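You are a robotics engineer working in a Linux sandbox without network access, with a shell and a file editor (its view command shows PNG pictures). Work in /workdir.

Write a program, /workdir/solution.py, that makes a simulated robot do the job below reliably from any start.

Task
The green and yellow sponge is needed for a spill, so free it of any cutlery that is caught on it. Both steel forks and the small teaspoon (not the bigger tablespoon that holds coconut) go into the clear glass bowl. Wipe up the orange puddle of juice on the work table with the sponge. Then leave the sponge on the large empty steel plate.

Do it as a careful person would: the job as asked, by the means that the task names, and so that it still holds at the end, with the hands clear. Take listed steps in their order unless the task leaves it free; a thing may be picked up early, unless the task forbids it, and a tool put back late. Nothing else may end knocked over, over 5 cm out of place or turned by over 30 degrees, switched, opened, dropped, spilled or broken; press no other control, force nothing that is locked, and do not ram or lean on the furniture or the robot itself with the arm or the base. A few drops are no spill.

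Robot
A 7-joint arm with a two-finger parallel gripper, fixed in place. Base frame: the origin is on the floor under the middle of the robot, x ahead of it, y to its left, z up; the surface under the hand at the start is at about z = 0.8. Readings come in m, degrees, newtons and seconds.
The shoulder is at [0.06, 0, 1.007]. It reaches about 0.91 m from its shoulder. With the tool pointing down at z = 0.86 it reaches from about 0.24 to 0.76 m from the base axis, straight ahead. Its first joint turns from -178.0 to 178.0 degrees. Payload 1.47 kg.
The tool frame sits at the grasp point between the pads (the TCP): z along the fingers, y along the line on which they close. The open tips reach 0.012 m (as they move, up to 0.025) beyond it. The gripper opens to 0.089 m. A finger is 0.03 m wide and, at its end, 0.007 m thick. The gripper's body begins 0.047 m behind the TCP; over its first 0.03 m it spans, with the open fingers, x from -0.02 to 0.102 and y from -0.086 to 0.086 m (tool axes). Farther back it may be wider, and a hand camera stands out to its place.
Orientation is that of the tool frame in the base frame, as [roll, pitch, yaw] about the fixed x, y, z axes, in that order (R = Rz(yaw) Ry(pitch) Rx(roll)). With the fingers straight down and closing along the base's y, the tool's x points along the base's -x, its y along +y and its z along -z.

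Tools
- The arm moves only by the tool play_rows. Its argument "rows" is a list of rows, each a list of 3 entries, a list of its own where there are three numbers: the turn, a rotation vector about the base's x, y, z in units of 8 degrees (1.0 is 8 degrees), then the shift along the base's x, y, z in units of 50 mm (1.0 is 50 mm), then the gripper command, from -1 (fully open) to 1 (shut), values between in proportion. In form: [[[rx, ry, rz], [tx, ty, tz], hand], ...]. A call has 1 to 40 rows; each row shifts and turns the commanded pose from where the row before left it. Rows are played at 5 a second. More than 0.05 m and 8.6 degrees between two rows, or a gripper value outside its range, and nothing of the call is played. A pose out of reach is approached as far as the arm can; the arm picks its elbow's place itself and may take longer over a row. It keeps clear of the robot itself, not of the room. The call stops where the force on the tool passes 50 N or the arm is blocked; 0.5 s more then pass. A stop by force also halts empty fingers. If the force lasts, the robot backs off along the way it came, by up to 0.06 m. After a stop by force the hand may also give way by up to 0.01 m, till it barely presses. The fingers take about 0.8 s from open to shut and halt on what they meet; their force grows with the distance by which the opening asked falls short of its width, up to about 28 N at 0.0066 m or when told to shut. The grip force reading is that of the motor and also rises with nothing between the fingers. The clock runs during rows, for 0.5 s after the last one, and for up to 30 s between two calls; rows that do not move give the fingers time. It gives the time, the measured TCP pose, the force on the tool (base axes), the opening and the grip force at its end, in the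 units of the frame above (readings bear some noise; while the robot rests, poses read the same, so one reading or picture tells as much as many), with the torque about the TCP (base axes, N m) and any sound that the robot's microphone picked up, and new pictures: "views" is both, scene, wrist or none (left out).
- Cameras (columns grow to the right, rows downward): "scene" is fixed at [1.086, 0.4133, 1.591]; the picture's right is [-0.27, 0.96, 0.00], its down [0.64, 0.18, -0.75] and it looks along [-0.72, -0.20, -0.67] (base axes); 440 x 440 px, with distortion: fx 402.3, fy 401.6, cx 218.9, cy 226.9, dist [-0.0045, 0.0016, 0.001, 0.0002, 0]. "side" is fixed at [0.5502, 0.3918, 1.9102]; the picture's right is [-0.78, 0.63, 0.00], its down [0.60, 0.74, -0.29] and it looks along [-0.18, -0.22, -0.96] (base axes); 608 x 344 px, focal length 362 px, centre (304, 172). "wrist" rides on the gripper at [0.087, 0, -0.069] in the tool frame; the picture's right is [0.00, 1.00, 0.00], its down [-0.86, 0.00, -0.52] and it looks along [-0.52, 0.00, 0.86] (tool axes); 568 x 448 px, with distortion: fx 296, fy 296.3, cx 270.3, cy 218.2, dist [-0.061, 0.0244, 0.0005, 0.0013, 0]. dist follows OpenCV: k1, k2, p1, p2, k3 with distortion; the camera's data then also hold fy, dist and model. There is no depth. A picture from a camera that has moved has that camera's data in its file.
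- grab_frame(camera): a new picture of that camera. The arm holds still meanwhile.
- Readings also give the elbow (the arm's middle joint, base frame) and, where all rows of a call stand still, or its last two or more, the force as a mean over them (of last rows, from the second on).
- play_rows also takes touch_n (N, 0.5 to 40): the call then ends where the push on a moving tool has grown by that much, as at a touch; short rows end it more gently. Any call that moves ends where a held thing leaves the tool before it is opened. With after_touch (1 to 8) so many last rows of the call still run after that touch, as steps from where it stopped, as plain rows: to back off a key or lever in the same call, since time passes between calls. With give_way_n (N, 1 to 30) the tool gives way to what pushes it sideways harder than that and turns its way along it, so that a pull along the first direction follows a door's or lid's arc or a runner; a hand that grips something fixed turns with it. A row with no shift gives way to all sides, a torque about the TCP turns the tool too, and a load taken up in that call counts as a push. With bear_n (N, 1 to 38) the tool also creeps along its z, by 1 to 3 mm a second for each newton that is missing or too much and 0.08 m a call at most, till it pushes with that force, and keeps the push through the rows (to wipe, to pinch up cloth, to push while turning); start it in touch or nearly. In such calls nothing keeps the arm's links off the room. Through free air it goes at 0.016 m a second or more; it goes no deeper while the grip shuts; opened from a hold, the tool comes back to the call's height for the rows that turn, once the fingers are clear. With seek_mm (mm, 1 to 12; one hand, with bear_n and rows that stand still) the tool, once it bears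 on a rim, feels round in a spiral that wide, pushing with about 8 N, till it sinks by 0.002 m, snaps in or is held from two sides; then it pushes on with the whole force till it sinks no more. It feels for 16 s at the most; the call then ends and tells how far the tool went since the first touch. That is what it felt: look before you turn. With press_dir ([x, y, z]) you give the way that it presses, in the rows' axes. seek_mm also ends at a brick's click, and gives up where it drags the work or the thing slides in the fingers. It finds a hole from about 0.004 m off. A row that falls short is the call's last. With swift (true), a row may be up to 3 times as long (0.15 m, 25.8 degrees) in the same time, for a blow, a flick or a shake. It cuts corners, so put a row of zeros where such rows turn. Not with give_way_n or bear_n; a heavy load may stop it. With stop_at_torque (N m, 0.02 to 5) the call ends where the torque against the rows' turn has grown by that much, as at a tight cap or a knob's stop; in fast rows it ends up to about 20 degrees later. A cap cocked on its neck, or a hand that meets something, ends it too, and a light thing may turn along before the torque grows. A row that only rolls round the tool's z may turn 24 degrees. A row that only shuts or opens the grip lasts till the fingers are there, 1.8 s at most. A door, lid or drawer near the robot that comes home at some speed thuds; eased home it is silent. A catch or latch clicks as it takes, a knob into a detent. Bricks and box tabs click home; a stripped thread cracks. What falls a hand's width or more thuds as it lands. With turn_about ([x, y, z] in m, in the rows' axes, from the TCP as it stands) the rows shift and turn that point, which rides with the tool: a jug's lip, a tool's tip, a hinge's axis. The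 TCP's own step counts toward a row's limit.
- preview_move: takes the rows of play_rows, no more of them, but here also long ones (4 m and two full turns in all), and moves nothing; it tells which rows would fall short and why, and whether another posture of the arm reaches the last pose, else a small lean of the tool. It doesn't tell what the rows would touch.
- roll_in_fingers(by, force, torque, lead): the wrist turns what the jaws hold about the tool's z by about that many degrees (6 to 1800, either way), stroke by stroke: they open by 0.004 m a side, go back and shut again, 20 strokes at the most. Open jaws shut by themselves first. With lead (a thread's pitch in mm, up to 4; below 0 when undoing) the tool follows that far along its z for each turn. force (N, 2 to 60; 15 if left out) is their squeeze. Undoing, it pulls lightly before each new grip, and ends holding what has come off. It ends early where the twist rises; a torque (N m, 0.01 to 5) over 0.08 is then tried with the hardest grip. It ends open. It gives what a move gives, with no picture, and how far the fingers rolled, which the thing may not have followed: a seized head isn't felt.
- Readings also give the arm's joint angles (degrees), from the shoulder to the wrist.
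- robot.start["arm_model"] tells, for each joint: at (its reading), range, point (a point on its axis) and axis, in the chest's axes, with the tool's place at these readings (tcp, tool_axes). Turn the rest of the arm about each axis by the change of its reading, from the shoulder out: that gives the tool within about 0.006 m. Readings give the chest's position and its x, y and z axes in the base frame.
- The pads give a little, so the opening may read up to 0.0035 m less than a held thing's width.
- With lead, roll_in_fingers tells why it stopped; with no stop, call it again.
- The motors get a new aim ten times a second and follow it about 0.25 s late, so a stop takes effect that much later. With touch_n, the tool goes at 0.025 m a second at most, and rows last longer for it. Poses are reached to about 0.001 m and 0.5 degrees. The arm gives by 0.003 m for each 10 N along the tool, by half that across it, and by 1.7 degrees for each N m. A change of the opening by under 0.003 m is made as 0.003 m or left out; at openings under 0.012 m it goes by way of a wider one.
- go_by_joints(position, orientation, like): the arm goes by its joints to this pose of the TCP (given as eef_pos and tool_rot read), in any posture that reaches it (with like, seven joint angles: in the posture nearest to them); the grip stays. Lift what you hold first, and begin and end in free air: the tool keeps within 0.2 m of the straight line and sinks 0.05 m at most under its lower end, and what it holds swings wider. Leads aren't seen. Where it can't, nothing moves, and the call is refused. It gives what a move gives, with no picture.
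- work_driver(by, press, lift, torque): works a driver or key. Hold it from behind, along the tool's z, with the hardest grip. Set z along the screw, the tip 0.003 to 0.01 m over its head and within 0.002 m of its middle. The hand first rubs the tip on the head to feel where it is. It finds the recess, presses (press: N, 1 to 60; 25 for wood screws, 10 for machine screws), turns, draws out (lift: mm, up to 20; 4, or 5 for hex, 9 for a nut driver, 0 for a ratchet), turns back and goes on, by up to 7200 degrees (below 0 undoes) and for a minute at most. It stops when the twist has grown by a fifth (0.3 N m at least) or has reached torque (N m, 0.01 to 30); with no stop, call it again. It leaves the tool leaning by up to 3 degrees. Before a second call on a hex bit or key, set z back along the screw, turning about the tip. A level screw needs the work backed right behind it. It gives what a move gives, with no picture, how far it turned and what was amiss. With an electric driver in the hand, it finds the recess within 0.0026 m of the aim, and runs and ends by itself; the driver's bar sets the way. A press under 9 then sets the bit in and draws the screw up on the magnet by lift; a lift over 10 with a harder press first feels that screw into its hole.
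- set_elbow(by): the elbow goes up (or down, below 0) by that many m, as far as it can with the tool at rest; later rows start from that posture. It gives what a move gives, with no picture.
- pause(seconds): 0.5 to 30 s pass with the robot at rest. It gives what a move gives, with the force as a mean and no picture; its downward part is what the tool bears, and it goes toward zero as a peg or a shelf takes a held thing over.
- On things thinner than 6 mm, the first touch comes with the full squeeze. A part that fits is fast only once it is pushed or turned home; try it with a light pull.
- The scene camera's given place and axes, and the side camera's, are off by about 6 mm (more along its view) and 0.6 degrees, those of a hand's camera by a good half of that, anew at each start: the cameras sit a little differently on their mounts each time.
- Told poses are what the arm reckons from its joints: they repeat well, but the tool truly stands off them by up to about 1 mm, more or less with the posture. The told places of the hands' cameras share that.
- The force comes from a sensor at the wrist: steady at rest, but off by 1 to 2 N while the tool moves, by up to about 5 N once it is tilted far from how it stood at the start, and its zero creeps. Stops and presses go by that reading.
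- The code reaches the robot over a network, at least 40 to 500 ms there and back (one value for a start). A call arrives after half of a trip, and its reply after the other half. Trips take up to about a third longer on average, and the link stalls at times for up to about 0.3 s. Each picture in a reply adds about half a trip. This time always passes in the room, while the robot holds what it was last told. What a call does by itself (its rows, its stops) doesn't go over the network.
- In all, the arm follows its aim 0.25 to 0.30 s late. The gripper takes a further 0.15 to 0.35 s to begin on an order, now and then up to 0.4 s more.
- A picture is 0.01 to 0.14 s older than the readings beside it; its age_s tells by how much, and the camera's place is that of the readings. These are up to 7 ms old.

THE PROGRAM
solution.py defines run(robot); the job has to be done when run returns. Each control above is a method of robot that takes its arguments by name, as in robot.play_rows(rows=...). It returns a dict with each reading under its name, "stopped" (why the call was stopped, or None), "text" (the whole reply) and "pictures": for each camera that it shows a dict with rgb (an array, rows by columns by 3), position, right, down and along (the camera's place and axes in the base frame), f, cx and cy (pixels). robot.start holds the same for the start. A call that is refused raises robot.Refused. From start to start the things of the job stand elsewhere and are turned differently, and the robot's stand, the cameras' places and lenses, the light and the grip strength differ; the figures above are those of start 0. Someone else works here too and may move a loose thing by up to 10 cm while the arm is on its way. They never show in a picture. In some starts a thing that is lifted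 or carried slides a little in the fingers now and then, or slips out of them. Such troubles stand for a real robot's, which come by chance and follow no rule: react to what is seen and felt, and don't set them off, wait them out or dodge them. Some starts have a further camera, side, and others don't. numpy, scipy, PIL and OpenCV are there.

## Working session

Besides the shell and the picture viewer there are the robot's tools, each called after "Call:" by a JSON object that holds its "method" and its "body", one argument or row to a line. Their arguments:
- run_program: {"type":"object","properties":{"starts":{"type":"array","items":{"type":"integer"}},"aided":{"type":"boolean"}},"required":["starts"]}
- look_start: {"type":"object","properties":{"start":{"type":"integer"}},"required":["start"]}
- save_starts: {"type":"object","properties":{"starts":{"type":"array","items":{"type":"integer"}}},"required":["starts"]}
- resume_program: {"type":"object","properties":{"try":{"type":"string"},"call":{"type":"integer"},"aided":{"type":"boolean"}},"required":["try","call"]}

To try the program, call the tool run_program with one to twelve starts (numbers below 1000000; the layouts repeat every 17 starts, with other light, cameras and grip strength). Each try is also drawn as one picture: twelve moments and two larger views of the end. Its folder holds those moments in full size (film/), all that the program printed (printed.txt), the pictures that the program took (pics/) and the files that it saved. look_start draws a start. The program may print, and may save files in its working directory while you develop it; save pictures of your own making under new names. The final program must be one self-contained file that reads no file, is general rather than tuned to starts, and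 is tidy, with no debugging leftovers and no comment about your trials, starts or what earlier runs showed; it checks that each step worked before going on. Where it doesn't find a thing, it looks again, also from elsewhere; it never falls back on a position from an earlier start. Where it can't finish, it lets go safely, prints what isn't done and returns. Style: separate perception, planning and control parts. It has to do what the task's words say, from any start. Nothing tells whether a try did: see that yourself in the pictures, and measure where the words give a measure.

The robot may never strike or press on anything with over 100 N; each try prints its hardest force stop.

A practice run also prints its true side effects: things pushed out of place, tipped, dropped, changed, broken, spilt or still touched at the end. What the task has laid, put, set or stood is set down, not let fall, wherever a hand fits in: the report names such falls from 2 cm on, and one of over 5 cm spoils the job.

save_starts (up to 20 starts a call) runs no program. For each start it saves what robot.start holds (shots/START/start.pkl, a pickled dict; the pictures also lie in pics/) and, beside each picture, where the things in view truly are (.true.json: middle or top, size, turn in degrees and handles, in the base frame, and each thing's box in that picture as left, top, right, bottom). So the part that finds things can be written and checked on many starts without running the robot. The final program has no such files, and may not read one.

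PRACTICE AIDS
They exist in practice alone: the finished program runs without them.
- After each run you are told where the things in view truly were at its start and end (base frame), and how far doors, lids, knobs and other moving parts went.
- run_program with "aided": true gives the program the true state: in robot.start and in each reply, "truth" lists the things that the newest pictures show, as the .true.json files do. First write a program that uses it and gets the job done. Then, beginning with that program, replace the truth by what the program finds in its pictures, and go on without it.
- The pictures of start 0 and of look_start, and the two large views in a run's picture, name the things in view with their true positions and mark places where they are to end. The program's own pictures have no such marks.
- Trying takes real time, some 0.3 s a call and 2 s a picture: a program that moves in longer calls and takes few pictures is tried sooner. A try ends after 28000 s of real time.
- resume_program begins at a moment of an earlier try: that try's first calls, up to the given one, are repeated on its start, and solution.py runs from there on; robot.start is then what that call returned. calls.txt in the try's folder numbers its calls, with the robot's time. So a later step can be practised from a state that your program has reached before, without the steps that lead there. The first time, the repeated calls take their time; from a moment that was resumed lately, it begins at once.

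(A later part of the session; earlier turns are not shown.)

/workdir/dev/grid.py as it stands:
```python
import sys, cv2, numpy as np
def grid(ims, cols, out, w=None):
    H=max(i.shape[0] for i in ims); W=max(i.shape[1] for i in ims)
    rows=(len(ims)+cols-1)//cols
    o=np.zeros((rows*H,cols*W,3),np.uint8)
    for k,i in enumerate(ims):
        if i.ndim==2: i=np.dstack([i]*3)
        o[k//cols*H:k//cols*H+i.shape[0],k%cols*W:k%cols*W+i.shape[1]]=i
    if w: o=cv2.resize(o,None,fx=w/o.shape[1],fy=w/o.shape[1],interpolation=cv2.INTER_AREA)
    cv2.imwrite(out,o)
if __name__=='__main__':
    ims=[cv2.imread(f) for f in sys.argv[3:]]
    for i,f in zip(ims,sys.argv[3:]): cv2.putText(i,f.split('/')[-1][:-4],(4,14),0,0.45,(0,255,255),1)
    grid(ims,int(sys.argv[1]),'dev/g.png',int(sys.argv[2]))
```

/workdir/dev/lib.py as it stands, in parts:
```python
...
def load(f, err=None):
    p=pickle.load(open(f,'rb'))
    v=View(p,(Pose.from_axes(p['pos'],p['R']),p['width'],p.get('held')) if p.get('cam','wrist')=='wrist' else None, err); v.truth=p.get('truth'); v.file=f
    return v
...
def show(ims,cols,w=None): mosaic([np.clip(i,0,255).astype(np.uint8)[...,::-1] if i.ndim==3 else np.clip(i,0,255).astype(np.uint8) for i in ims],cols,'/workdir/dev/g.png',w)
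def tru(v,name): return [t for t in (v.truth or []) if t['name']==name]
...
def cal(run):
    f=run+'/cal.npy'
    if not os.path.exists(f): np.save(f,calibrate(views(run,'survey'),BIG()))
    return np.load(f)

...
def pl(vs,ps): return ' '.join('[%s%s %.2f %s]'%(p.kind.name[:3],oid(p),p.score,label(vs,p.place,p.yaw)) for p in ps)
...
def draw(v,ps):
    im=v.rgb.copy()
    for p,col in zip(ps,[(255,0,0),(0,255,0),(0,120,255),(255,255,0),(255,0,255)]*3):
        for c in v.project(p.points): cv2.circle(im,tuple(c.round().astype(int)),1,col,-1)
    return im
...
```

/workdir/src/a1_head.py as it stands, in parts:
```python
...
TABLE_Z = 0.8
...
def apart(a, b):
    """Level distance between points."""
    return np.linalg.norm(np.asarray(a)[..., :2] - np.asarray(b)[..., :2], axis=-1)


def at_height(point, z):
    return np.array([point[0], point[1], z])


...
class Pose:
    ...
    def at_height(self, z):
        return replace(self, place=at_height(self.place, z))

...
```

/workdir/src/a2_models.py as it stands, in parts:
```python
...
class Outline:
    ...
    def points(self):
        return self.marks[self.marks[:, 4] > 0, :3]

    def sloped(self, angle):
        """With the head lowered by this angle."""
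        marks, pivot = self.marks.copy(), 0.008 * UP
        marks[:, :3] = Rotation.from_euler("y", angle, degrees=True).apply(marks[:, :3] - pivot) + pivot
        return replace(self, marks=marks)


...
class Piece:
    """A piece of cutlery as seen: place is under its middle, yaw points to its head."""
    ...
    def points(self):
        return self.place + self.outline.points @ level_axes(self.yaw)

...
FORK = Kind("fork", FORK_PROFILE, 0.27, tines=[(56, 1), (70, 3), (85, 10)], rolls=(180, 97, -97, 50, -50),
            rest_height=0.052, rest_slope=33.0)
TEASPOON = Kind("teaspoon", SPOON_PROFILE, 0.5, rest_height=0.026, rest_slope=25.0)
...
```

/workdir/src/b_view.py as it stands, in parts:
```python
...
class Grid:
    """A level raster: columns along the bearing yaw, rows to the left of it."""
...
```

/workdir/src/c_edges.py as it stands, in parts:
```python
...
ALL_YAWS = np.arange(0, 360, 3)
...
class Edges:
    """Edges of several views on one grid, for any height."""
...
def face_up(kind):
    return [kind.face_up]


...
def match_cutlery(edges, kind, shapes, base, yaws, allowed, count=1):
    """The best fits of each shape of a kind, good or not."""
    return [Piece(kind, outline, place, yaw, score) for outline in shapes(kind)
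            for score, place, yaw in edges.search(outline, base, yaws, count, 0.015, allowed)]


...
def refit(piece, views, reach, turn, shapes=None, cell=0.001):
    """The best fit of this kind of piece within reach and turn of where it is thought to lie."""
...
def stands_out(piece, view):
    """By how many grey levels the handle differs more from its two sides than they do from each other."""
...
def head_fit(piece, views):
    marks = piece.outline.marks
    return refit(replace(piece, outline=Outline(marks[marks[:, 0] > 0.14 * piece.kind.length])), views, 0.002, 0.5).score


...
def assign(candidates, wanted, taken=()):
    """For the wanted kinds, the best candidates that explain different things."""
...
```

```bash
cd /workdir; cat dev/lib.py dev/hooks.py dev/f.sh dev/build.sh dev/ed.py; ls dev; ls runs | tail -30
```

```text
import sys, glob, pickle, time, os
sys.path.insert(0,'/workdir/dev')
from grid import grid as mosaic
src=''.join(open(f).read() for f in sorted(glob.glob('/workdir/src/*.py')))
exec(compile(src,'SRC','exec'))
def load(f, err=None):
    p=pickle.load(open(f,'rb'))
    v=View(p,(Pose.from_axes(p['pos'],p['R']),p['width'],p.get('held')) if p.get('cam','wrist')=='wrist' else None, err); v.truth=p.get('truth'); v.file=f
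    return v
def views(run,tag,err=None): return [load(f,err) for f in sorted(glob.glob(f'{run}/p*_{tag}.pkl'))]
def show(ims,cols,w=None): mosaic([np.clip(i,0,255).astype(np.uint8)[...,::-1] if i.ndim==3 else np.clip(i,0,255).astype(np.uint8) for i in ims],cols,'/workdir/dev/g.png',w)
def tru(v,name): return [t for t in (v.truth or []) if t['name']==name]
BIG=lambda: Grid((0.4,0.15),(1.1,1.7),0.002)
def cal(run):
    f=run+'/cal.npy'
    if not os.path.exists(f): np.save(f,calibrate(views(run,'survey'),BIG()))
    return np.load(f)

def alltruth(vs,name):
    o={}
    for v in vs:
        for t in tru(v,name): o[tuple(t['centre'])]=t
    return list(o.values())
def label(vs,p,yaw):
    b=min([(apart(t['centre'],p),n,t) for n in('fork','teaspoon','tablespoon','glass mixing bowl','draining plate') for t in alltruth(vs,n)],key=lambda x:x[0],default=(1,))
    if b[0]>0.05: return '-'
    d=level_axes(b[2]['yaw'])@(p-np.array(b[2]['centre']))*1000
    return '%s:%.0f,%.0f/%.0f'%(b[1][:4],d[0],d[1],wrap(yaw-b[2]['yaw']))
def pl(vs,ps): return ' '.join('[%s%s %.2f %s]'%(p.kind.name[:3],oid(p),p.score,label(vs,p.place,p.yaw)) for p in ps)
def syaw(t):
    c=np.array(t['corners'])[:,:2]; return bearing(max((c[1]-c[0],c[2]-c[1]),key=np.linalg.norm))
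def ortho(vs,g,z=0.8):
    best=np.zeros(g.shape); out=np.zeros((*g.shape,3),np.float32); P=g.points(z)
    for v in vs:
        rgb,valid=v.from_above(g,z); w=valid*(v.place[2]-z)/np.linalg.norm(P-v.place,axis=2)
        m=w>best; out[m]=rgb[m]; best[m]=w[m]
    return out
def draw(v,ps):
    im=v.rgb.copy()
    for p,col in zip(ps,[(255,0,0),(0,255,0),(0,120,255),(255,255,0),(255,0,255)]*3):
        for c in v.project(p.points): cv2.circle(im,tuple(c.round().astype(int)),1,col,-1)
    return im
def scene_of(run):
    f=run+'/scene.pk'; vs=views(run,'survey',cal(run))[:8]; S=Scene()
    if os.path.exists(f):
        d=pickle.load(open(f,'rb')); K={k.name:k for k in(FORK,TEASPOON,TABLESPOON)}
        S.dishes={BOWL:d['b'],PLATE:d['p']}; S.sponge=Sponge(*d['s']); S.puddle=d['w']; S.loose=[Piece(K[n],K[n].face_up,p,y,s) for n,p,y,s in d['l']]
        S.survey_views,S.surveyed_points=vs,S.known_points(); return S
    m=np.mean([azimuth(v.tool[0].place) for v in vs])+4.4
    S.note_survey(vs,Grid(from_shoulder(m,0.48,TABLE_Z),(0.9,1.6),0.002,m))
    pickle.dump(dict(b=S.dishes[BOWL],p=S.dishes[PLATE],s=(S.sponge.place,S.sponge.yaw,S.sponge.bare),w=S.puddle,l=[(p.kind.name,p.place,p.yaw,p.score) for p in S.loose]),open(f,'wb'))
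    return S
def tmap(T,poses=(),w=0.026,k=2.5):
    im=cv2.resize(cv2.applyColorMap(np.clip((T.heights-0.8)/0.18*255,0,255).astype(np.uint8),cv2.COLORMAP_TURBO)[...,::-1].copy(),None,fx=k,fy=k,interpolation=0)
    for p in poses:
        for c in T.grid.to_cells(p.to_base(hand_points(w))): im[int(c[1]*k+1),int(c[0]*k+1)]=255
    return im.astype(np.float32)

def oid(p): return next((' r%d'%r for r,o in zip((0,180,97,-97,50,-50),any_way_up(p.kind)) if o is p.outline),' s')


# ---------------- development hooks ----------------
import pickle as _pk, traceback as _tb, time as _time
_LOG = open('log.txt', 'w'); _N = [0]; _ARM = [None]
def _log(*a):
    t = _ARM[0].reading['t'] if _ARM[0] else 0
    print('%6.1f' % t, *a, file=_LOG, flush=True)
def _fmt(x):
    if isinstance(x, Piece): return '%s(%.2f %s %.0f o%d)' % (x.kind.name, x.score, x.place.round(3).tolist(), wrap(x.yaw), next((r for r, o in zip((0, 180, 97, -97, 50, -50), any_way_up(x.kind)) if o is x.outline), -1))
    if isinstance(x, Pose): return 'Pose(%s h%.0f p%.0f r%.0f)' % (x.place.round(3).tolist(), x.heading, x.pitch, x.roll)
    if isinstance(x, Sponge): return 'Sponge(%s %.0f %.2f)' % (x.place.round(3).tolist(), x.yaw, x.bare)
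    if isinstance(x, np.ndarray): return str(x.round(3).tolist()) if x.size < 7 else 'arr(%d)' % (x.sum() if x.dtype == bool else len(x))
    if isinstance(x, (list, tuple)): return '[' + ' '.join(_fmt(i) for i in x[:5]) + ']'
    if isinstance(x, (float, np.floating)): return '%.3f' % x
    return str(x)[:90]
def _wrap(owner, name, extra=None):
    f = owner[name] if isinstance(owner, dict) else getattr(owner, name)
    def g(*a, **k):
        r = f(*a, **k); _log(name, _fmt(r) if r is not None or not extra else '', extra(*a) if extra else ''); return r
    if isinstance(owner, dict): owner[name] = g
    else: setattr(owner, name, g)
def _look(self):
    import sys
    _ARM[0] = self
    r = self.robot.grab_frame(camera='wrist'); p = r['pictures']['wrist']; _N[0] += 1
    fr = sys._getframe(1)
    while fr.f_code.co_name in ('look_from', '<listcomp>', 'g', 'look_into_bowl'): fr = fr.f_back
    tag = fr.f_code.co_name.replace('_', '')
    _pk.dump(dict(p, cam='wrist', pos=self.pose.place, R=self.pose.axes, width=self.reading['width'], held=self.held, truth=r.get('truth')), open('p%03d_%s.pkl' % (_N[0], tag), 'wb'))
    if self.mounting is not None: np.save('cal.npy', self.mounting)
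    if tag != 'survey': _log('   pic', _N[0], tag, ' '.join('%s%s' % (t['name'][:4], np.round(t['centre'], 3).tolist()) for t in r.get('truth') or [] if t['name'] in ('fork', 'teaspoon', 'sponge') and apart(t['centre'], self.pose.place) < 0.12))
    return View(p, (self.pose, self.reading['width'], self.held), self.mounting)
Arm.look = _look
_st = lambda a, *x: '%s F%s w%.4f g%.1f' % (_fmt(a.pose), a.reading['wrist_force'], a.reading['width'], a.reading['grip_force'])
_wrap(Arm, 'feel_down', lambda a, goal, *x: _st(a) + ' goal z %.3f' % goal.place[2]); _wrap(Arm, 'grip', _st); _wrap(Arm, 'rub', _st); _wrap(Arm, 'take_posture', lambda a, *x: a.reading['joint angles'])
for _n in ('follow', 'first_in_reach', 'dish_shift', 'go_over'): _wrap(Job, _n)
for _n in ('find_in_bowl', 'find_sponge', 'find_puddle', 'plan_wipe'): _wrap(globals(), _n)
_wrap(Spill, 'left_in')
_wrap(Scene, 'note', lambda s, *a: '%s %s %s %s' % (_fmt(list(s.dishes.values())), _fmt(s.loose), _fmt(s.tablespoon), _fmt(s.puddle.mean(0)) if s.puddle is not None else None))
_reaches = Arm.reaches
def _r(self, goal):
    ok = _reaches(self, goal)
    if not ok: _log('   unreachable', _fmt(goal))
    return ok
Arm.reaches = _r
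def _si(self, msg):
    Exception.__init__(self, msg); a = _ARM[0]; _log('SETBACK', msg, _st(a) if a else ''); print('setback t=%.0f pic%d:' % (a.reading['t'] if a else 0, _N[0]), msg[:80])
Setback.__init__ = _si
_tp = Arm.take_posture
class _Spy:
    def __init__(s, r): s.r = r
    def __getattr__(s, n): return getattr(s.r, n)
    def go_by_joints(s, **k):
        try: return s.r.go_by_joints(**k)
        except s.r.Refused as e: _log('REFUSED', str(e)[:300], k); raise
_ai = Arm.__init__
def _ai2(self, robot): _ai(self, _Spy(robot))
Arm.__init__ = _ai2
_EL = [9, 0]
_play = Arm.play
def _p(self, path, **o):
    _ARM[0] = self
    try: return _play(self, path, **o)
    finally:
        e = self.reading['elbow'][2]
        if e < _EL[0]: _EL[:] = e, self.reading['t']
        if e < 1.03 or abs(self.reading['joint angles'][0]) > 150: _log('   elbow', self.reading['elbow'], self.reading['joint angles'], _fmt(self.pose))
Arm.play = _p
_run = run
def run(robot):
    try: _run(robot)
    except Exception: _log(_tb.format_exc()); print(_tb.format_exc()[-700:])
    _log('END cpu', _time.process_time(), 'lowest elbow', _EL)
#!/bin/bash
# compact log: f.sh run from to
grep -v "^.\{7\}dish_shift\|go_over\|find_sponge\|feel_down False\|grip .*g0\.[0-9]$\|take_posture True" /workdir/runs/$1/log.txt | sed 's/Pose//; s/first_in_reach//; s/\[tablespoon.*//; s/note  \[\[[^]]*\] \[[^]]*\]\]/note/; s/, /,/g; s/\([^0-9]\)0\./\1./g' | cut -c1-170 | awk -v a=${2:-0} -v b=${3:-9999} '$1>=a && $1<=b'
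#!/bin/bash
cd /workdir; cat src/*.py > solution.py
for f in "$@"; do cat dev/$f.py >> solution.py; done
python3 -m pyflakes solution.py 2>/dev/null; python3 -c "exec(open('solution.py').read())"; wc -l solution.py
def sub(f,a,b):
    f='/workdir/src/'+f+'.py' if '/' not in f else f
    s=open(f).read(); assert s.count(a)==1,(f,a,s.count(a)); open(f,'w').write(s.replace(a,b))
def cut(f,a,b,new):
    f='/workdir/src/'+f+'.py' if '/' not in f else f
    s=open(f).read(); assert s.count(a)==1,(f,a,s.count(a)); i=s.index(a); j=s.index(b,i+1); open(f,'w').write(s[:i]+new+s[j:])
aided.py
base.py
build.sh
cam.py
ed.py
exp1.py
exp2.py
exp3.py
exp4.py
exp5.py
exp6.py
f.sh
fitprof.py
g.png
grid.py
hooks.py
ident.pk
ident2.pk
lib.py
m0.png
m1.png
m2.png
m3.png
m4.png
m5.png
mont.py
slip.py
t1.py
t10.py
t11.py
t12.py
t13.py
t14.py
t15.py
t16.py
t17.py
t18.py
t19.py
t2.py
t20.py
t21.py
t22.py
t23.py
t24.py
t25.py
t26.py
t26b.py
t27.py
t28.py
t3.py
t4.py
t5.py
t6.py
t7.py
t8.py
t9.py
wipes.py
012_start17
012_start20
012_start21
013_start13
014_start13
014_start18
014_start19
014_start22
014_start25
015_start0
015_start1
015_start2
015_start3
015_start4
015_start5
016_start4
017_start10
017_start11
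017_start6
017_start7
017_start8
017_start9
018_start24
018_start26
018_start27
018_start28
018_start29
018_start30
018_start43
018_start60
```

```bash
cd /workdir; dev/f.sh 018_start30 85 285 | cut -c1-220 | head -120; ls runs/018_start30 | head -80
```

```text
  85.5  ([.483,.052,.872] h7 p33 r0) 
  91.3    pic 12 dishshift fork[.487,.052,1.0]
  99.0 feel_down True ([.484,.055,.881] h7 p33 r-0) F[-.2,-.7,-.1] w.0083 g28.1 goal z .857
  99.0    pic 13 dishshift fork[.488,.054,.86]
 108.8    pic 14 checkbowl 
 108.8 find_in_bowl None 
 129.8    pic 15 lookaround fork[.49,.054,.859]
 136.8    pic 16 lookaround 
 136.8 note [fork(.60 [.396,.415,.8] -48 o0) teaspoon(.68 [.308,.269,.828] -44 o0) fork(.40 [.335,.023,.8] 118 o97)] 
 153.0    pic 17 checkbowl 
 157.6    pic 18 pickup teas[.304,.268,.838] spon[.311,.283,.816]
 157.6  Pinch(along=-.003,turn=180,pitch=0,roll=0) 
 164.0    pic 19 follow teas[.304,.268,.838] spon[.311,.283,.816]
 164.0 follow teaspoon(.89 [.304,.268,.828] -44 o0) 
 169.3    pic 20 follow teas[.304,.268,.838] spon[.311,.283,.816]
 169.3 follow teaspoon(.58 [.309,.265,.828] -42 o0) 
 175.8 feel_down True ([.307,.268,.856] h137 p0 r0) F[.4,-.4,1.7] w.0166 g.1 goal z .820
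 178.3 grip  ([.307,.268,.857] h137 p0 r0) F[.4,-.3,.1] w.0067 g27.4
 181.5  ([.459,.05,.857] h7 p9 r0) 
 187.2    pic 21 dishshift fork[.49,.054,.859] teas[.464,.052,1.002]
 194.5 feel_down True ([.461,.047,.873] h7 p9 r-0) F[-.1,-.4,.5] w.0032 g24.9 goal z .842
 194.5    pic 22 dishshift fork[.489,.057,.858] teas[.466,.051,.856]
 196.7  ([.462,.045,.857] h-33 p9 r0) 
 199.2    pic 23 dishshift fork[.489,.057,.858] teas[.468,.044,1.004]
 207.4 feel_down True ([.46,.042,.863] h-33 p9 r0) F[-.4,-.6,.3] w.0032 g24.8 goal z .842
 207.4    pic 24 dishshift fork[.489,.057,.858] teas[.466,.042,.846]
 217.7    pic 25 checkbowl teas[.463,.036,.834]
 217.7 find_in_bowl teaspoon(.58 [.465,.041,.826] 132 o-1) 
 228.3    pic 26 pickup 
 233.5    pic 27 pickup teas[.463,.036,.834]
 234.7    pic 28 pickup teas[.463,.036,.834]
 234.7  Pinch(along=-.003,turn=180,pitch=0,roll=0) 
 243.7    pic 29 follow 
 243.7 follow fork(.20 [.355,.026,.8] 125 o-97) 
 246.8 feel_down True ([.353,.021,.914] h-55 p0 r0) F[-.4,-.2,.6] w.0259 g.1 goal z .843
 246.8 SETBACK something is in the way of the fork ([.353,.021,.914] h-55 p0 r0) F[-.4,-.2,.6] w.0259 g.1
 253.1    pic 30 lookaround 
 261.2    pic 31 lookaround 
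 261.2 note [fork(.60 [.396,.415,.8] -48 o0)] 
 272.7    pic 32 countbowl teas[.463,.036,.834]
 272.7 find_in_bowl fork(.31 [.496,.068,.852] -165 o-1) 
cal.npy
calls.txt
film
film.png
log.txt
p001_survey.pkl
p002_survey.pkl
p003_survey.pkl
p004_survey.pkl
p005_survey.pkl
p006_survey.pkl
p007_survey.pkl
p008_survey.pkl
p009_pickup.pkl
p010_follow.pkl
p011_follow.pkl
p012_dishshift.pkl
p013_dishshift.pkl
p014_checkbowl.pkl
p015_lookaround.pkl
p016_lookaround.pkl
p017_checkbowl.pkl
p018_pickup.pkl
p019_follow.pkl
p020_follow.pkl
p021_dishshift.pkl
p022_dishshift.pkl
p023_dishshift.pkl
p024_dishshift.pkl
p025_checkbowl.pkl
p026_pickup.pkl
p027_pickup.pkl
p028_pickup.pkl
p029_follow.pkl
p030_lookaround.pkl
p031_lookaround.pkl
p032_countbowl.pkl
p033_pickup.pkl
p034_follow.pkl
p035_follow.pkl
p036_dishshift.pkl
p037_dishshift.pkl
p038_checkbowl.pkl
p039_lookaround.pkl
p040_lookaround.pkl
p041_studyspill.pkl
p042_takesponge.pkl
p043_takesponge.pkl
p044_takesponge.pkl
p045_takesponge.pkl
p046_wipejuice.pkl
p047_dishshift.pkl
p048_dishshift.pkl
p049_parksponge.pkl
pics
printed.txt
solution.py
```

```bash
cd /workdir; cat > dev/t29.py <<'E'
exec(open('/workdir/dev/lib.py').read())
run='runs/018_start30'; err=cal(run)
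fs=['p014_checkbowl','p015_lookaround','p016_lookaround','p017_checkbowl','p026_pickup','p029_follow']
vs=[load(f'{run}/{f}.pkl',err) for f in fs]
p=Piece(FORK,FORK.tumbled[1],np.array([.335,.023,.8]),118,0.4)
q=Piece(FORK,FORK.tumbled[2],np.array([.355,.026,.8]),125,0.4)
show([draw(v,[p,q]) for v in vs],3)
print([ (t['name'],t['centre']) for t in vs[1].truth])
E
python3 dev/t29.py
```

```text
[('fork', [0.49, 0.054, 0.859]), ('glass mixing bowl', [0.452, 0.049, 0.844]), ('teaspoon', [0.304, 0.268, 0.838]), ('fork', [0.393, 0.413, 0.811]), ('sponge', [0.311, 0.283, 0.816]), ('draining plate', [0.25, 0.668, 0.809]), ('lid latch', [0.578, 0.416, 0.904]), ('grinder jar', [0.629, 0.364, 0.856]), ('jar spindle', [0.646, 0.348, 0.831]), ('coconut slice', [0.709, 0.245, 0.806]), ('coconut slice', [0.72, 0.241, 0.811]), ('coconut slice', [0.728, 0.248, 0.808]), ('tablespoon', [0.753, 0.195, 0.809])]
```

View /workdir/dev/g.png

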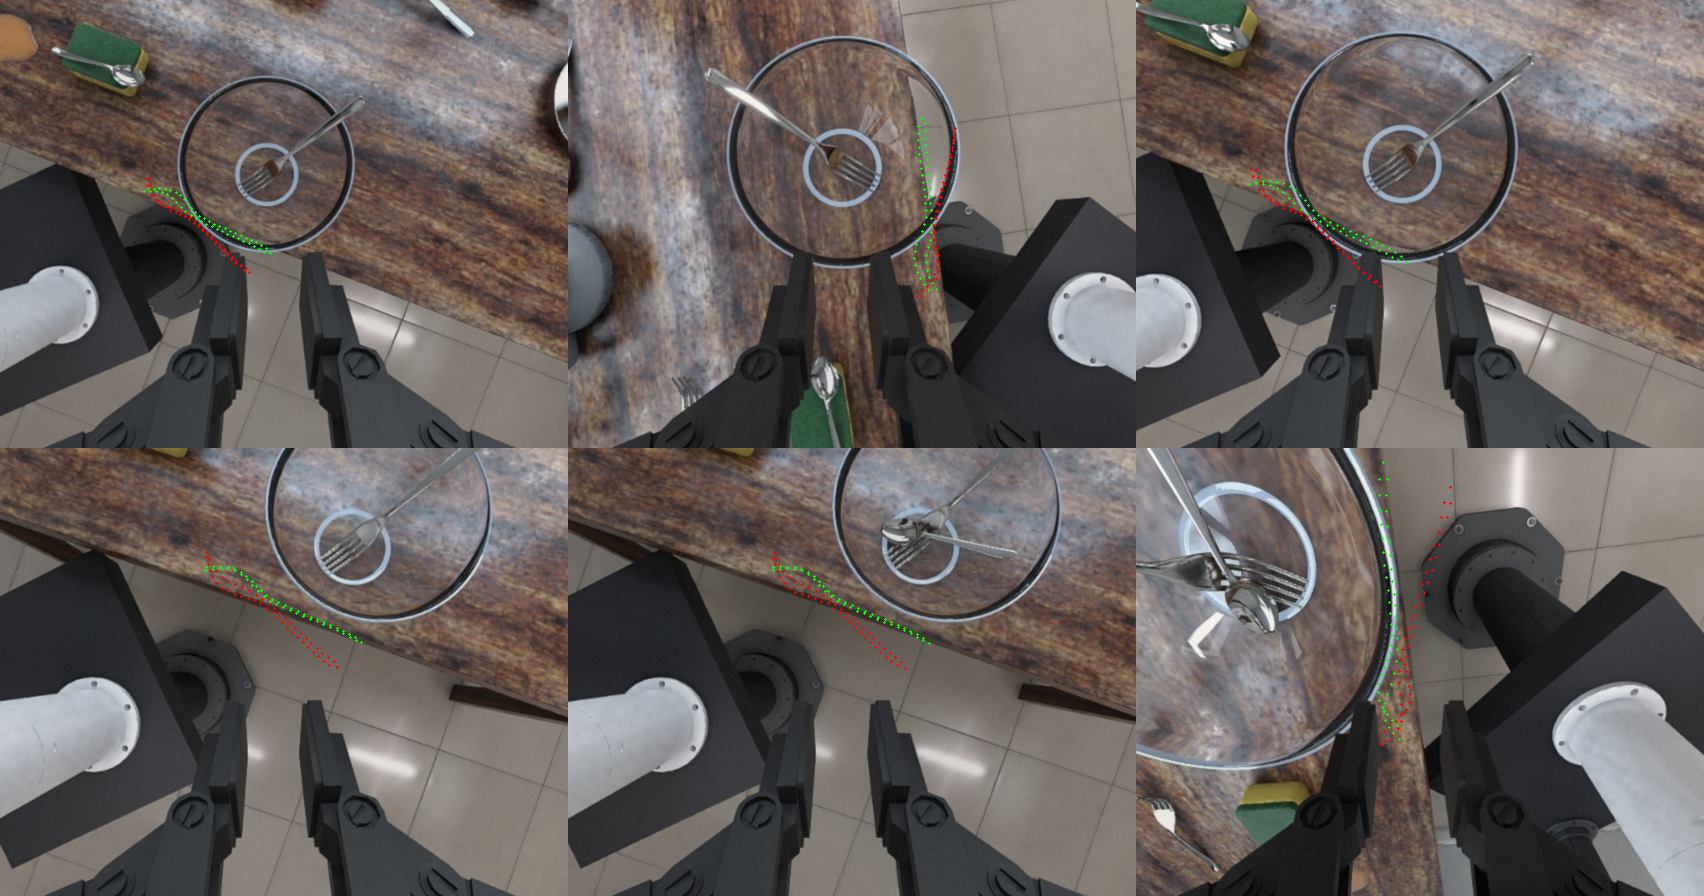

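```bash
cd /workdir; for r in runs/018_* runs/017_* runs/014_*; do echo -n "$r: "; grep "find_in_bowl" $r/log.txt | sed 's/.*find_in_bowl //; s/ \[.*//' | tr '\n' ' '; echo; done
cat > dev/t30.py <<'E'
exec(open('/workdir/dev/lib.py').read())
run='runs/018_start30'; err=cal(run)
p=Piece(FORK,FORK.tumbled[1],np.array([.335,.023,.8]),118,0.4)
for f in ['p017_checkbowl','p026_pickup']:
    v=load(f'{run}/{f}.pkl',err)
    p=refit(p,[v],0.012,9,any_way_up,0.0015); print(f,pl([v],[p]),p.place,stands_out(p,v),head_fit(p,[v]))
vs=[load(f'{run}/{f}.pkl',err) for f in ['p014_checkbowl','p015_lookaround','p016_lookaround','p017_checkbowl']]
bowl=np.array([0.452,0.049,0.8])
for sel in ([0],[1],[2],[3],[1,2],[0,1,2]):
    w=[vs[i] for i in sel]
    edges = Edges(w, Grid(bowl, (0.3, 0.3), 0.0015))
    allowed = apart(edges.grid.points(0.0), bowl) < 0.055
    hints = match_cutlery(edges, FORK, leaning, TABLE_Z + FORK.rest_height, ALL_YAWS, allowed, 4)
    fits = [refit(hint, w, 0.004, 3) for hint in assign(hints, [FORK] * 6)]
    print(sel,pl(vs,fits))
print(tru(vs[1],'fork'))
E
python3 dev/t30.py
```

```text
runs/018_start24: fork(0.42 teaspoon(0.51 None  
runs/018_start26: fork(0.59 teaspoon(0.91 fork(0.49 
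runs/018_start27: fork(0.36 teaspoon(0.66 None  
runs/018_start28: fork(0.42 teaspoon(0.94 fork(0.65 
runs/018_start29: fork(0.47 None  fork(0.76 
runs/018_start30: None  teaspoon(0.58 fork(0.31 None  
runs/018_start43: fork(0.39 teaspoon(0.55 fork(0.57 
runs/018_start60: fork(0.42 teaspoon(0.83 fork(0.52 
runs/017_start10: fork(0.29 teaspoon(0.95 fork(0.63 
runs/017_start11: fork(0.34 teaspoon(0.73 fork(0.56 
runs/017_start6: teaspoon(0.60 fork(0.62 fork(0.47 
runs/017_start7: teaspoon(0.59 None  fork(0.77 
runs/017_start8: fork(0.36 teaspoon(0.50 fork(0.54 
runs/017_start9: teaspoon(0.72 fork(0.34 fork(0.57 
runs/014_start13: fork(0.40 teaspoon(0.52 fork(0.65 
runs/014_start18: fork(0.44 teaspoon(0.65 fork(0.54 
runs/014_start19: fork(0.46 None  fork(0.53 
runs/014_start22: fork(0.42 teaspoon(0.60 None  None  None  None  None  None  
runs/014_start25: fork(0.39 teaspoon(0.95 fork(0.46 
p017_checkbowl [for r-97 0.26 -] [0.34294653 0.02722524 0.8       ] 17.41444 -0.06652474403381348
p026_pickup [for r-97 0.31 -] [0.33813768 0.03111433 0.8       ] 17.304237 0.13937076926231384
[0] [for s 0.28 fork:0,0/0] [for s 0.29 fork:-17,-11/-18] [for s 0.23 -] [for s -0.01 fork:-4,28/-69] [for s 0.04 glas:-29,25/-148] [for s 0.23 -]
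[1] [for s 0.43 fork:-1,4/-4] [for s 0.33 fork:-14,13/15] [for s 0.29 glas:29,5/100] [for s 0.19 glas:-26,32/-149] [for s 0.03 glas:-31,-1/112] [for s 0.07 fork:11,-17/-66]
[2] [for s 0.35 fork:-4,-1/3] [for s 0.19 -] [for s 0.33 fork:-16,-11/-15] [for s 0.21 fork:1,21/118] [for s 0.04 glas:-28,24/-148] [for s 0.00 glas:-4,30/-180]
[3] [for s 0.35 fork:-0,-1/2] [for s 0.15 glas:-11,48/153] [for s 0.05 -] [for s 0.21 -] [for s 0.26 fork:-5,-11/42] [for s 0.04 glas:-43,-10/149]
[1, 2] [for s 0.22 fork:4,3/-2] [for s 0.13 glas:-26,18/44] [for s -0.02 fork:15,-15/126] [for s 0.07 glas:-23,31/-150] [for s 0.12 fork:-15,-6/-24] [for s 0.08 fork:-16,12/17]
[0, 1, 2] [for s 0.24 fork:-2,4/4] [for s 0.10 glas:-26,18/45] [for s 0.14 fork:-15,-11/-18] [for s -0.10 glas:-13,31/26] [for s 0.14 fork:-6,33/-66] [for s -0.11 -]
[{'name': 'fork', 'centre': [0.49, 0.054, 0.859], 'size': [0.195, 0.025, 0.022], 'yaw': -171.0, 'tilt': 38, 'foot_top_z': [0.789, 0.928], 'handles': [[0.514, 0.057, 0.873]]}, {'name': 'fork', 'centre': [0.393, 0.413, 0.811], 'size': [0.195, 0.025, 0.022], 'yaw': -48.0, 'tilt': 0, 'foot_top_z': [0.8, 0.822], 'handles': [[0.375, 0.433, 0.807]]}]
```

```bash
cd /workdir; cat > dev/t31.py <<'E'
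exec(open('/workdir/dev/lib.py').read())
for run in sorted(glob.glob('runs/01[478]_*')):
    fs=sorted(glob.glob(run+'/p*_checkbowl.pkl')+glob.glob(run+'/p*_countbowl.pkl'))
    out=[]
    for f in fs:
        p=pickle.load(open(f,'rb')); T=p.get('truth') or []
        b=[t for t in T if t['name']=='glass mixing bowl']
        if not b: out.append('?'); continue
        out.append(' '.join('%s(%.0f,%.0f,t%d)'%(t['name'][0],1000*apart(t['centre'],b[0]['centre']),1000*(t['centre'][2]-0.8),t['tilt']) for t in T if t['name'] in('fork','teaspoon') and apart(t['centre'],b[0]['centre'])<0.08))
    print(run[5:],' | '.join(out))
E
python3 dev/t31.py
```

```text
014_start13 f(40,59,t39) | f(39,59,t38) t(30,38,t31) | f(38,58,t38) t(30,38,t31) f(34,64,t35)
014_start18 f(39,59,t38) | f(39,59,t38) t(30,38,t32) | f(40,59,t39) t(29,38,t30) f(36,61,t36)
014_start19 f(39,59,t38) | f(39,58,t38) t(27,37,t28) | f(39,58,t38) t(28,38,t29) f(34,63,t36)
014_start22 f(39,59,t38) | f(39,59,t38) t(29,38,t30) | f(40,59,t39) t(30,38,t30) f(36,62,t46) | f(40,59,t39) t(30,38,t30) f(36,62,t46) | f(40,59,t39) t(30,38,t30) f(36,62,t46) | f(40,59,t39) t(30,38,t30) f(36,62,t46) | f(40,59,t39) t(30,38,t30) f(36,62,t46) | f(40,59,t39) t(30,38,t30) f(36,62,t46)
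014_start25 f(38,59,t38) | f(38,59,t38) t(25,36,t31) | f(39,59,t38) t(22,35,t25) f(34,66,t30)
017_start10 f(39,58,t38) | f(39,59,t38) t(24,36,t29) | f(39,59,t38) t(23,35,t27) f(29,64,t32)
017_start11 f(38,58,t38) | f(39,59,t38) t(12,34,t8) | f(39,59,t38) t(10,34,t8) f(27,66,t28)
017_start6 t(19,34,t30) | f(32,63,t32) t(19,34,t31) | f(32,63,t32) t(19,34,t31) f(36,66,t36)
017_start7 t(19,34,t29) | f(39,59,t38) t(25,37,t33) | f(39,59,t39) t(24,36,t32) f(40,68,t29)
017_start8 f(39,59,t38) | f(39,59,t38) t(18,34,t23) | f(39,59,t38) t(18,34,t24) f(39,65,t40)
017_start9 t(7,33,t24) | t(9,34,t35) f(31,63,t31) | t(9,34,t36) f(31,63,t31)
018_start24 f(39,58,t38) | f(39,58,t38) t(30,38,t28) | f(39,58,t38) t(30,38,t28) f(47,63,t43)
018_start26 f(39,59,t38) | f(39,58,t38) t(30,39,t30) | f(39,59,t38) t(30,39,t30) f(34,63,t36)
018_start27 f(38,58,t38) | f(38,58,t38) t(11,34,t11) | f(38,58,t38) t(15,35,t20) f(44,62,t38)
018_start28 f(38,58,t38) | f(38,58,t38) t(26,37,t31) | f(39,58,t38) t(22,34,t25) f(29,65,t29)
018_start29 f(39,58,t38) | f(39,58,t38) t(25,36,t36) | f(39,58,t38) t(25,36,t37) f(33,63,t41)
018_start30 f(38,59,t38) | f(38,59,t38) | f(42,59,t39) t(17,34,t23) | f(41,59,t39) t(17,34,t23) | f(41,59,t39) t(16,35,t22) f(35,62,t37)
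018_start43 f(38,58,t38) | f(38,58,t38) t(22,36,t26) | f(38,58,t38) t(17,34,t22) f(41,63,t37)
018_start60 f(38,58,t38) | f(38,58,t38) t(8,34,t13) | f(39,59,t38) t(9,34,t14) f(45,63,t38)
```

```bash
cd /workdir; cat > dev/t32.py <<'E'
exec(open('/workdir/dev/lib.py').read())
run='runs/018_start30'; err=cal(run)
vs=[load(f'{run}/{f}.pkl',err) for f in ['p014_checkbowl','p015_lookaround','p016_lookaround','p017_checkbowl']]
t=tru(vs[1],'fork')[0]
best=None
for slope in (27,30,33,36,39,42):
    row=[]
    for h in (0.044,0.048,0.052,0.056,0.06):
        p=refit(Piece(FORK,FORK.face_up.sloped(slope),at_height(t['centre'],0.8+h),t['yaw'],0),vs,0.008,3); row.append('%.2f'%p.score)
        if best is None or p.score>best.score: best=p
    print(slope,row)
show([draw(v,[best])[40:330,140:440] for v in vs],4,450)
E
python3 dev/t32.py
```

```text
27 ['0.23', '0.17', '0.21', '0.15', '0.10']
30 ['0.23', '0.19', '0.16', '0.15', '0.14']
33 ['0.17', '0.25', '0.15', '0.18', '0.28']
36 ['0.27', '0.20', '0.19', '0.20', '0.34']
39 ['0.20', '0.15', '0.22', '0.28', '0.31']
42 ['0.09', '0.18', '0.24', '0.31', '0.35']
```

View /workdir/dev/g.png

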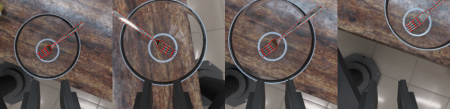

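```bash
cd /workdir; cat > dev/t32.py <<'E'
exec(open('/workdir/dev/lib.py').read())
run='runs/018_start30'; err=cal(run)
vs=[load(f'{run}/{f}.pkl',err) for f in ['p014_checkbowl','p015_lookaround','p016_lookaround','p017_checkbowl']]
t=tru(vs[1],'fork')[0]
best=None
for slope in (33,36,39,42,45):
    row=[]
    for h in (0.056,0.06,0.064,0.068,0.072):
        p=refit(Piece(FORK,FORK.face_up.sloped(slope),at_height(t['centre'],0.8+h),t['yaw'],0),vs,0.012,3); row.append('%.2f'%p.score)
        if best is None or p.score>best.score: best=p
    print(slope,row)
print(pl(vs,[best]),best.points[:,2].min(),best.points[:,2].max())
show([cv2.resize(draw(v,[best])[40:330,140:440],None,fx=2,fy=2) for v in vs[:3]],3)
E
python3 dev/t32.py
```

```text
33 ['0.18', '0.28', '0.23', '0.24', '0.14']
36 ['0.20', '0.34', '0.34', '0.23', '0.18']
39 ['0.28', '0.31', '0.34', '0.25', '0.16']
42 ['0.31', '0.35', '0.31', '0.24', '0.13']
45 ['0.29', '0.31', '0.25', '0.21', '0.19']
[for s 0.35 fork:4,1/-2] 0.8127706847867887 0.9285751424780544
```

View /workdir/dev/g.png

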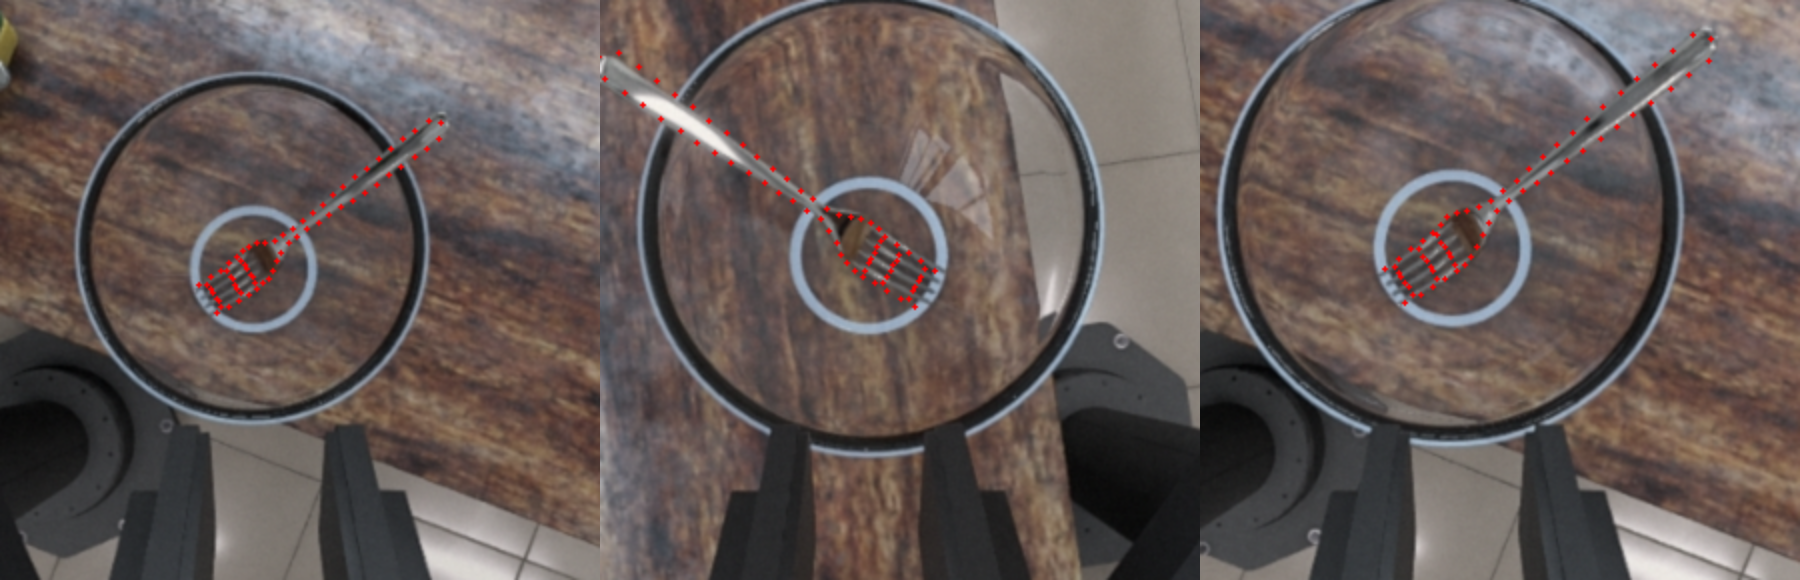

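```bash
cd /workdir; cat > dev/t33.py <<'E'
exec(open('/workdir/dev/lib.py').read())
import collections
res=collections.defaultdict(list)
for run in sorted(glob.glob('runs/01[78]_*')):
    fs=sorted(glob.glob(run+'/p*_checkbowl.pkl'))
    err=cal(run)
    for n,f in enumerate(fs):
        v=load(f,err); T=v.truth or []
        b=[t for t in T if t['name']=='glass mixing bowl']
        if not b: continue
        for t in T:
            if t['name'] in('fork','teaspoon') and apart(t['centre'],b[0]['centre'])<0.08:
                k=FORK if t['name']=='fork' else TEASPOON
                opts=[(30,.052),(21,.052),(38,.061),(30,.061),(38,.066),(34,.061)] if k is FORK else [(22,.026),(13,.026),(30,.032),(21,.032),(12,.032),(26,.032)]
                key=(k.name,'top' if t['centre'][2]>0.8605 else 'low')
                res[key].append([refit(Piece(k,k.face_up.sloped(s),at_height(t['centre'],0.8+h),t['yaw'],0),[v],0.01,4,cell=0.0015).score for s,h in opts])
for k,r in res.items():
    r=np.array(r); print(k,len(r),'mean',r.mean(0).round(2),'p10',np.percentile(r,10,axis=0).round(2),'old',np.percentile(r[:,:2].max(1),[0,10,50]).round(2),'new',np.percentile(r[:,2:5].max(1),[0,10,50]).round(2))
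E
time python3 dev/t33.py
```

```text
('fork', 'low') 36 mean [0.28 0.25 0.28 0.25 0.25 0.26] p10 [0.16 0.14 0.18 0.13 0.15 0.14] old [0.12 0.16 0.28] new [0.14 0.18 0.28]
('teaspoon', 'low') 31 mean [0.54 0.53 0.49 0.53 0.51 0.52] p10 [0.33 0.34 0.32 0.33 0.32 0.3 ] old [0.34 0.34 0.54] new [0.32 0.34 0.54]
('fork', 'top') 17 mean [0.42 0.43 0.4  0.41 0.39 0.43] p10 [0.2  0.19 0.2  0.22 0.21 0.22] old [0.17 0.2  0.5 ] new [0.2  0.24 0.46]
real	5m35.454s
user	5m21.623s
sys	0m2.605s
```

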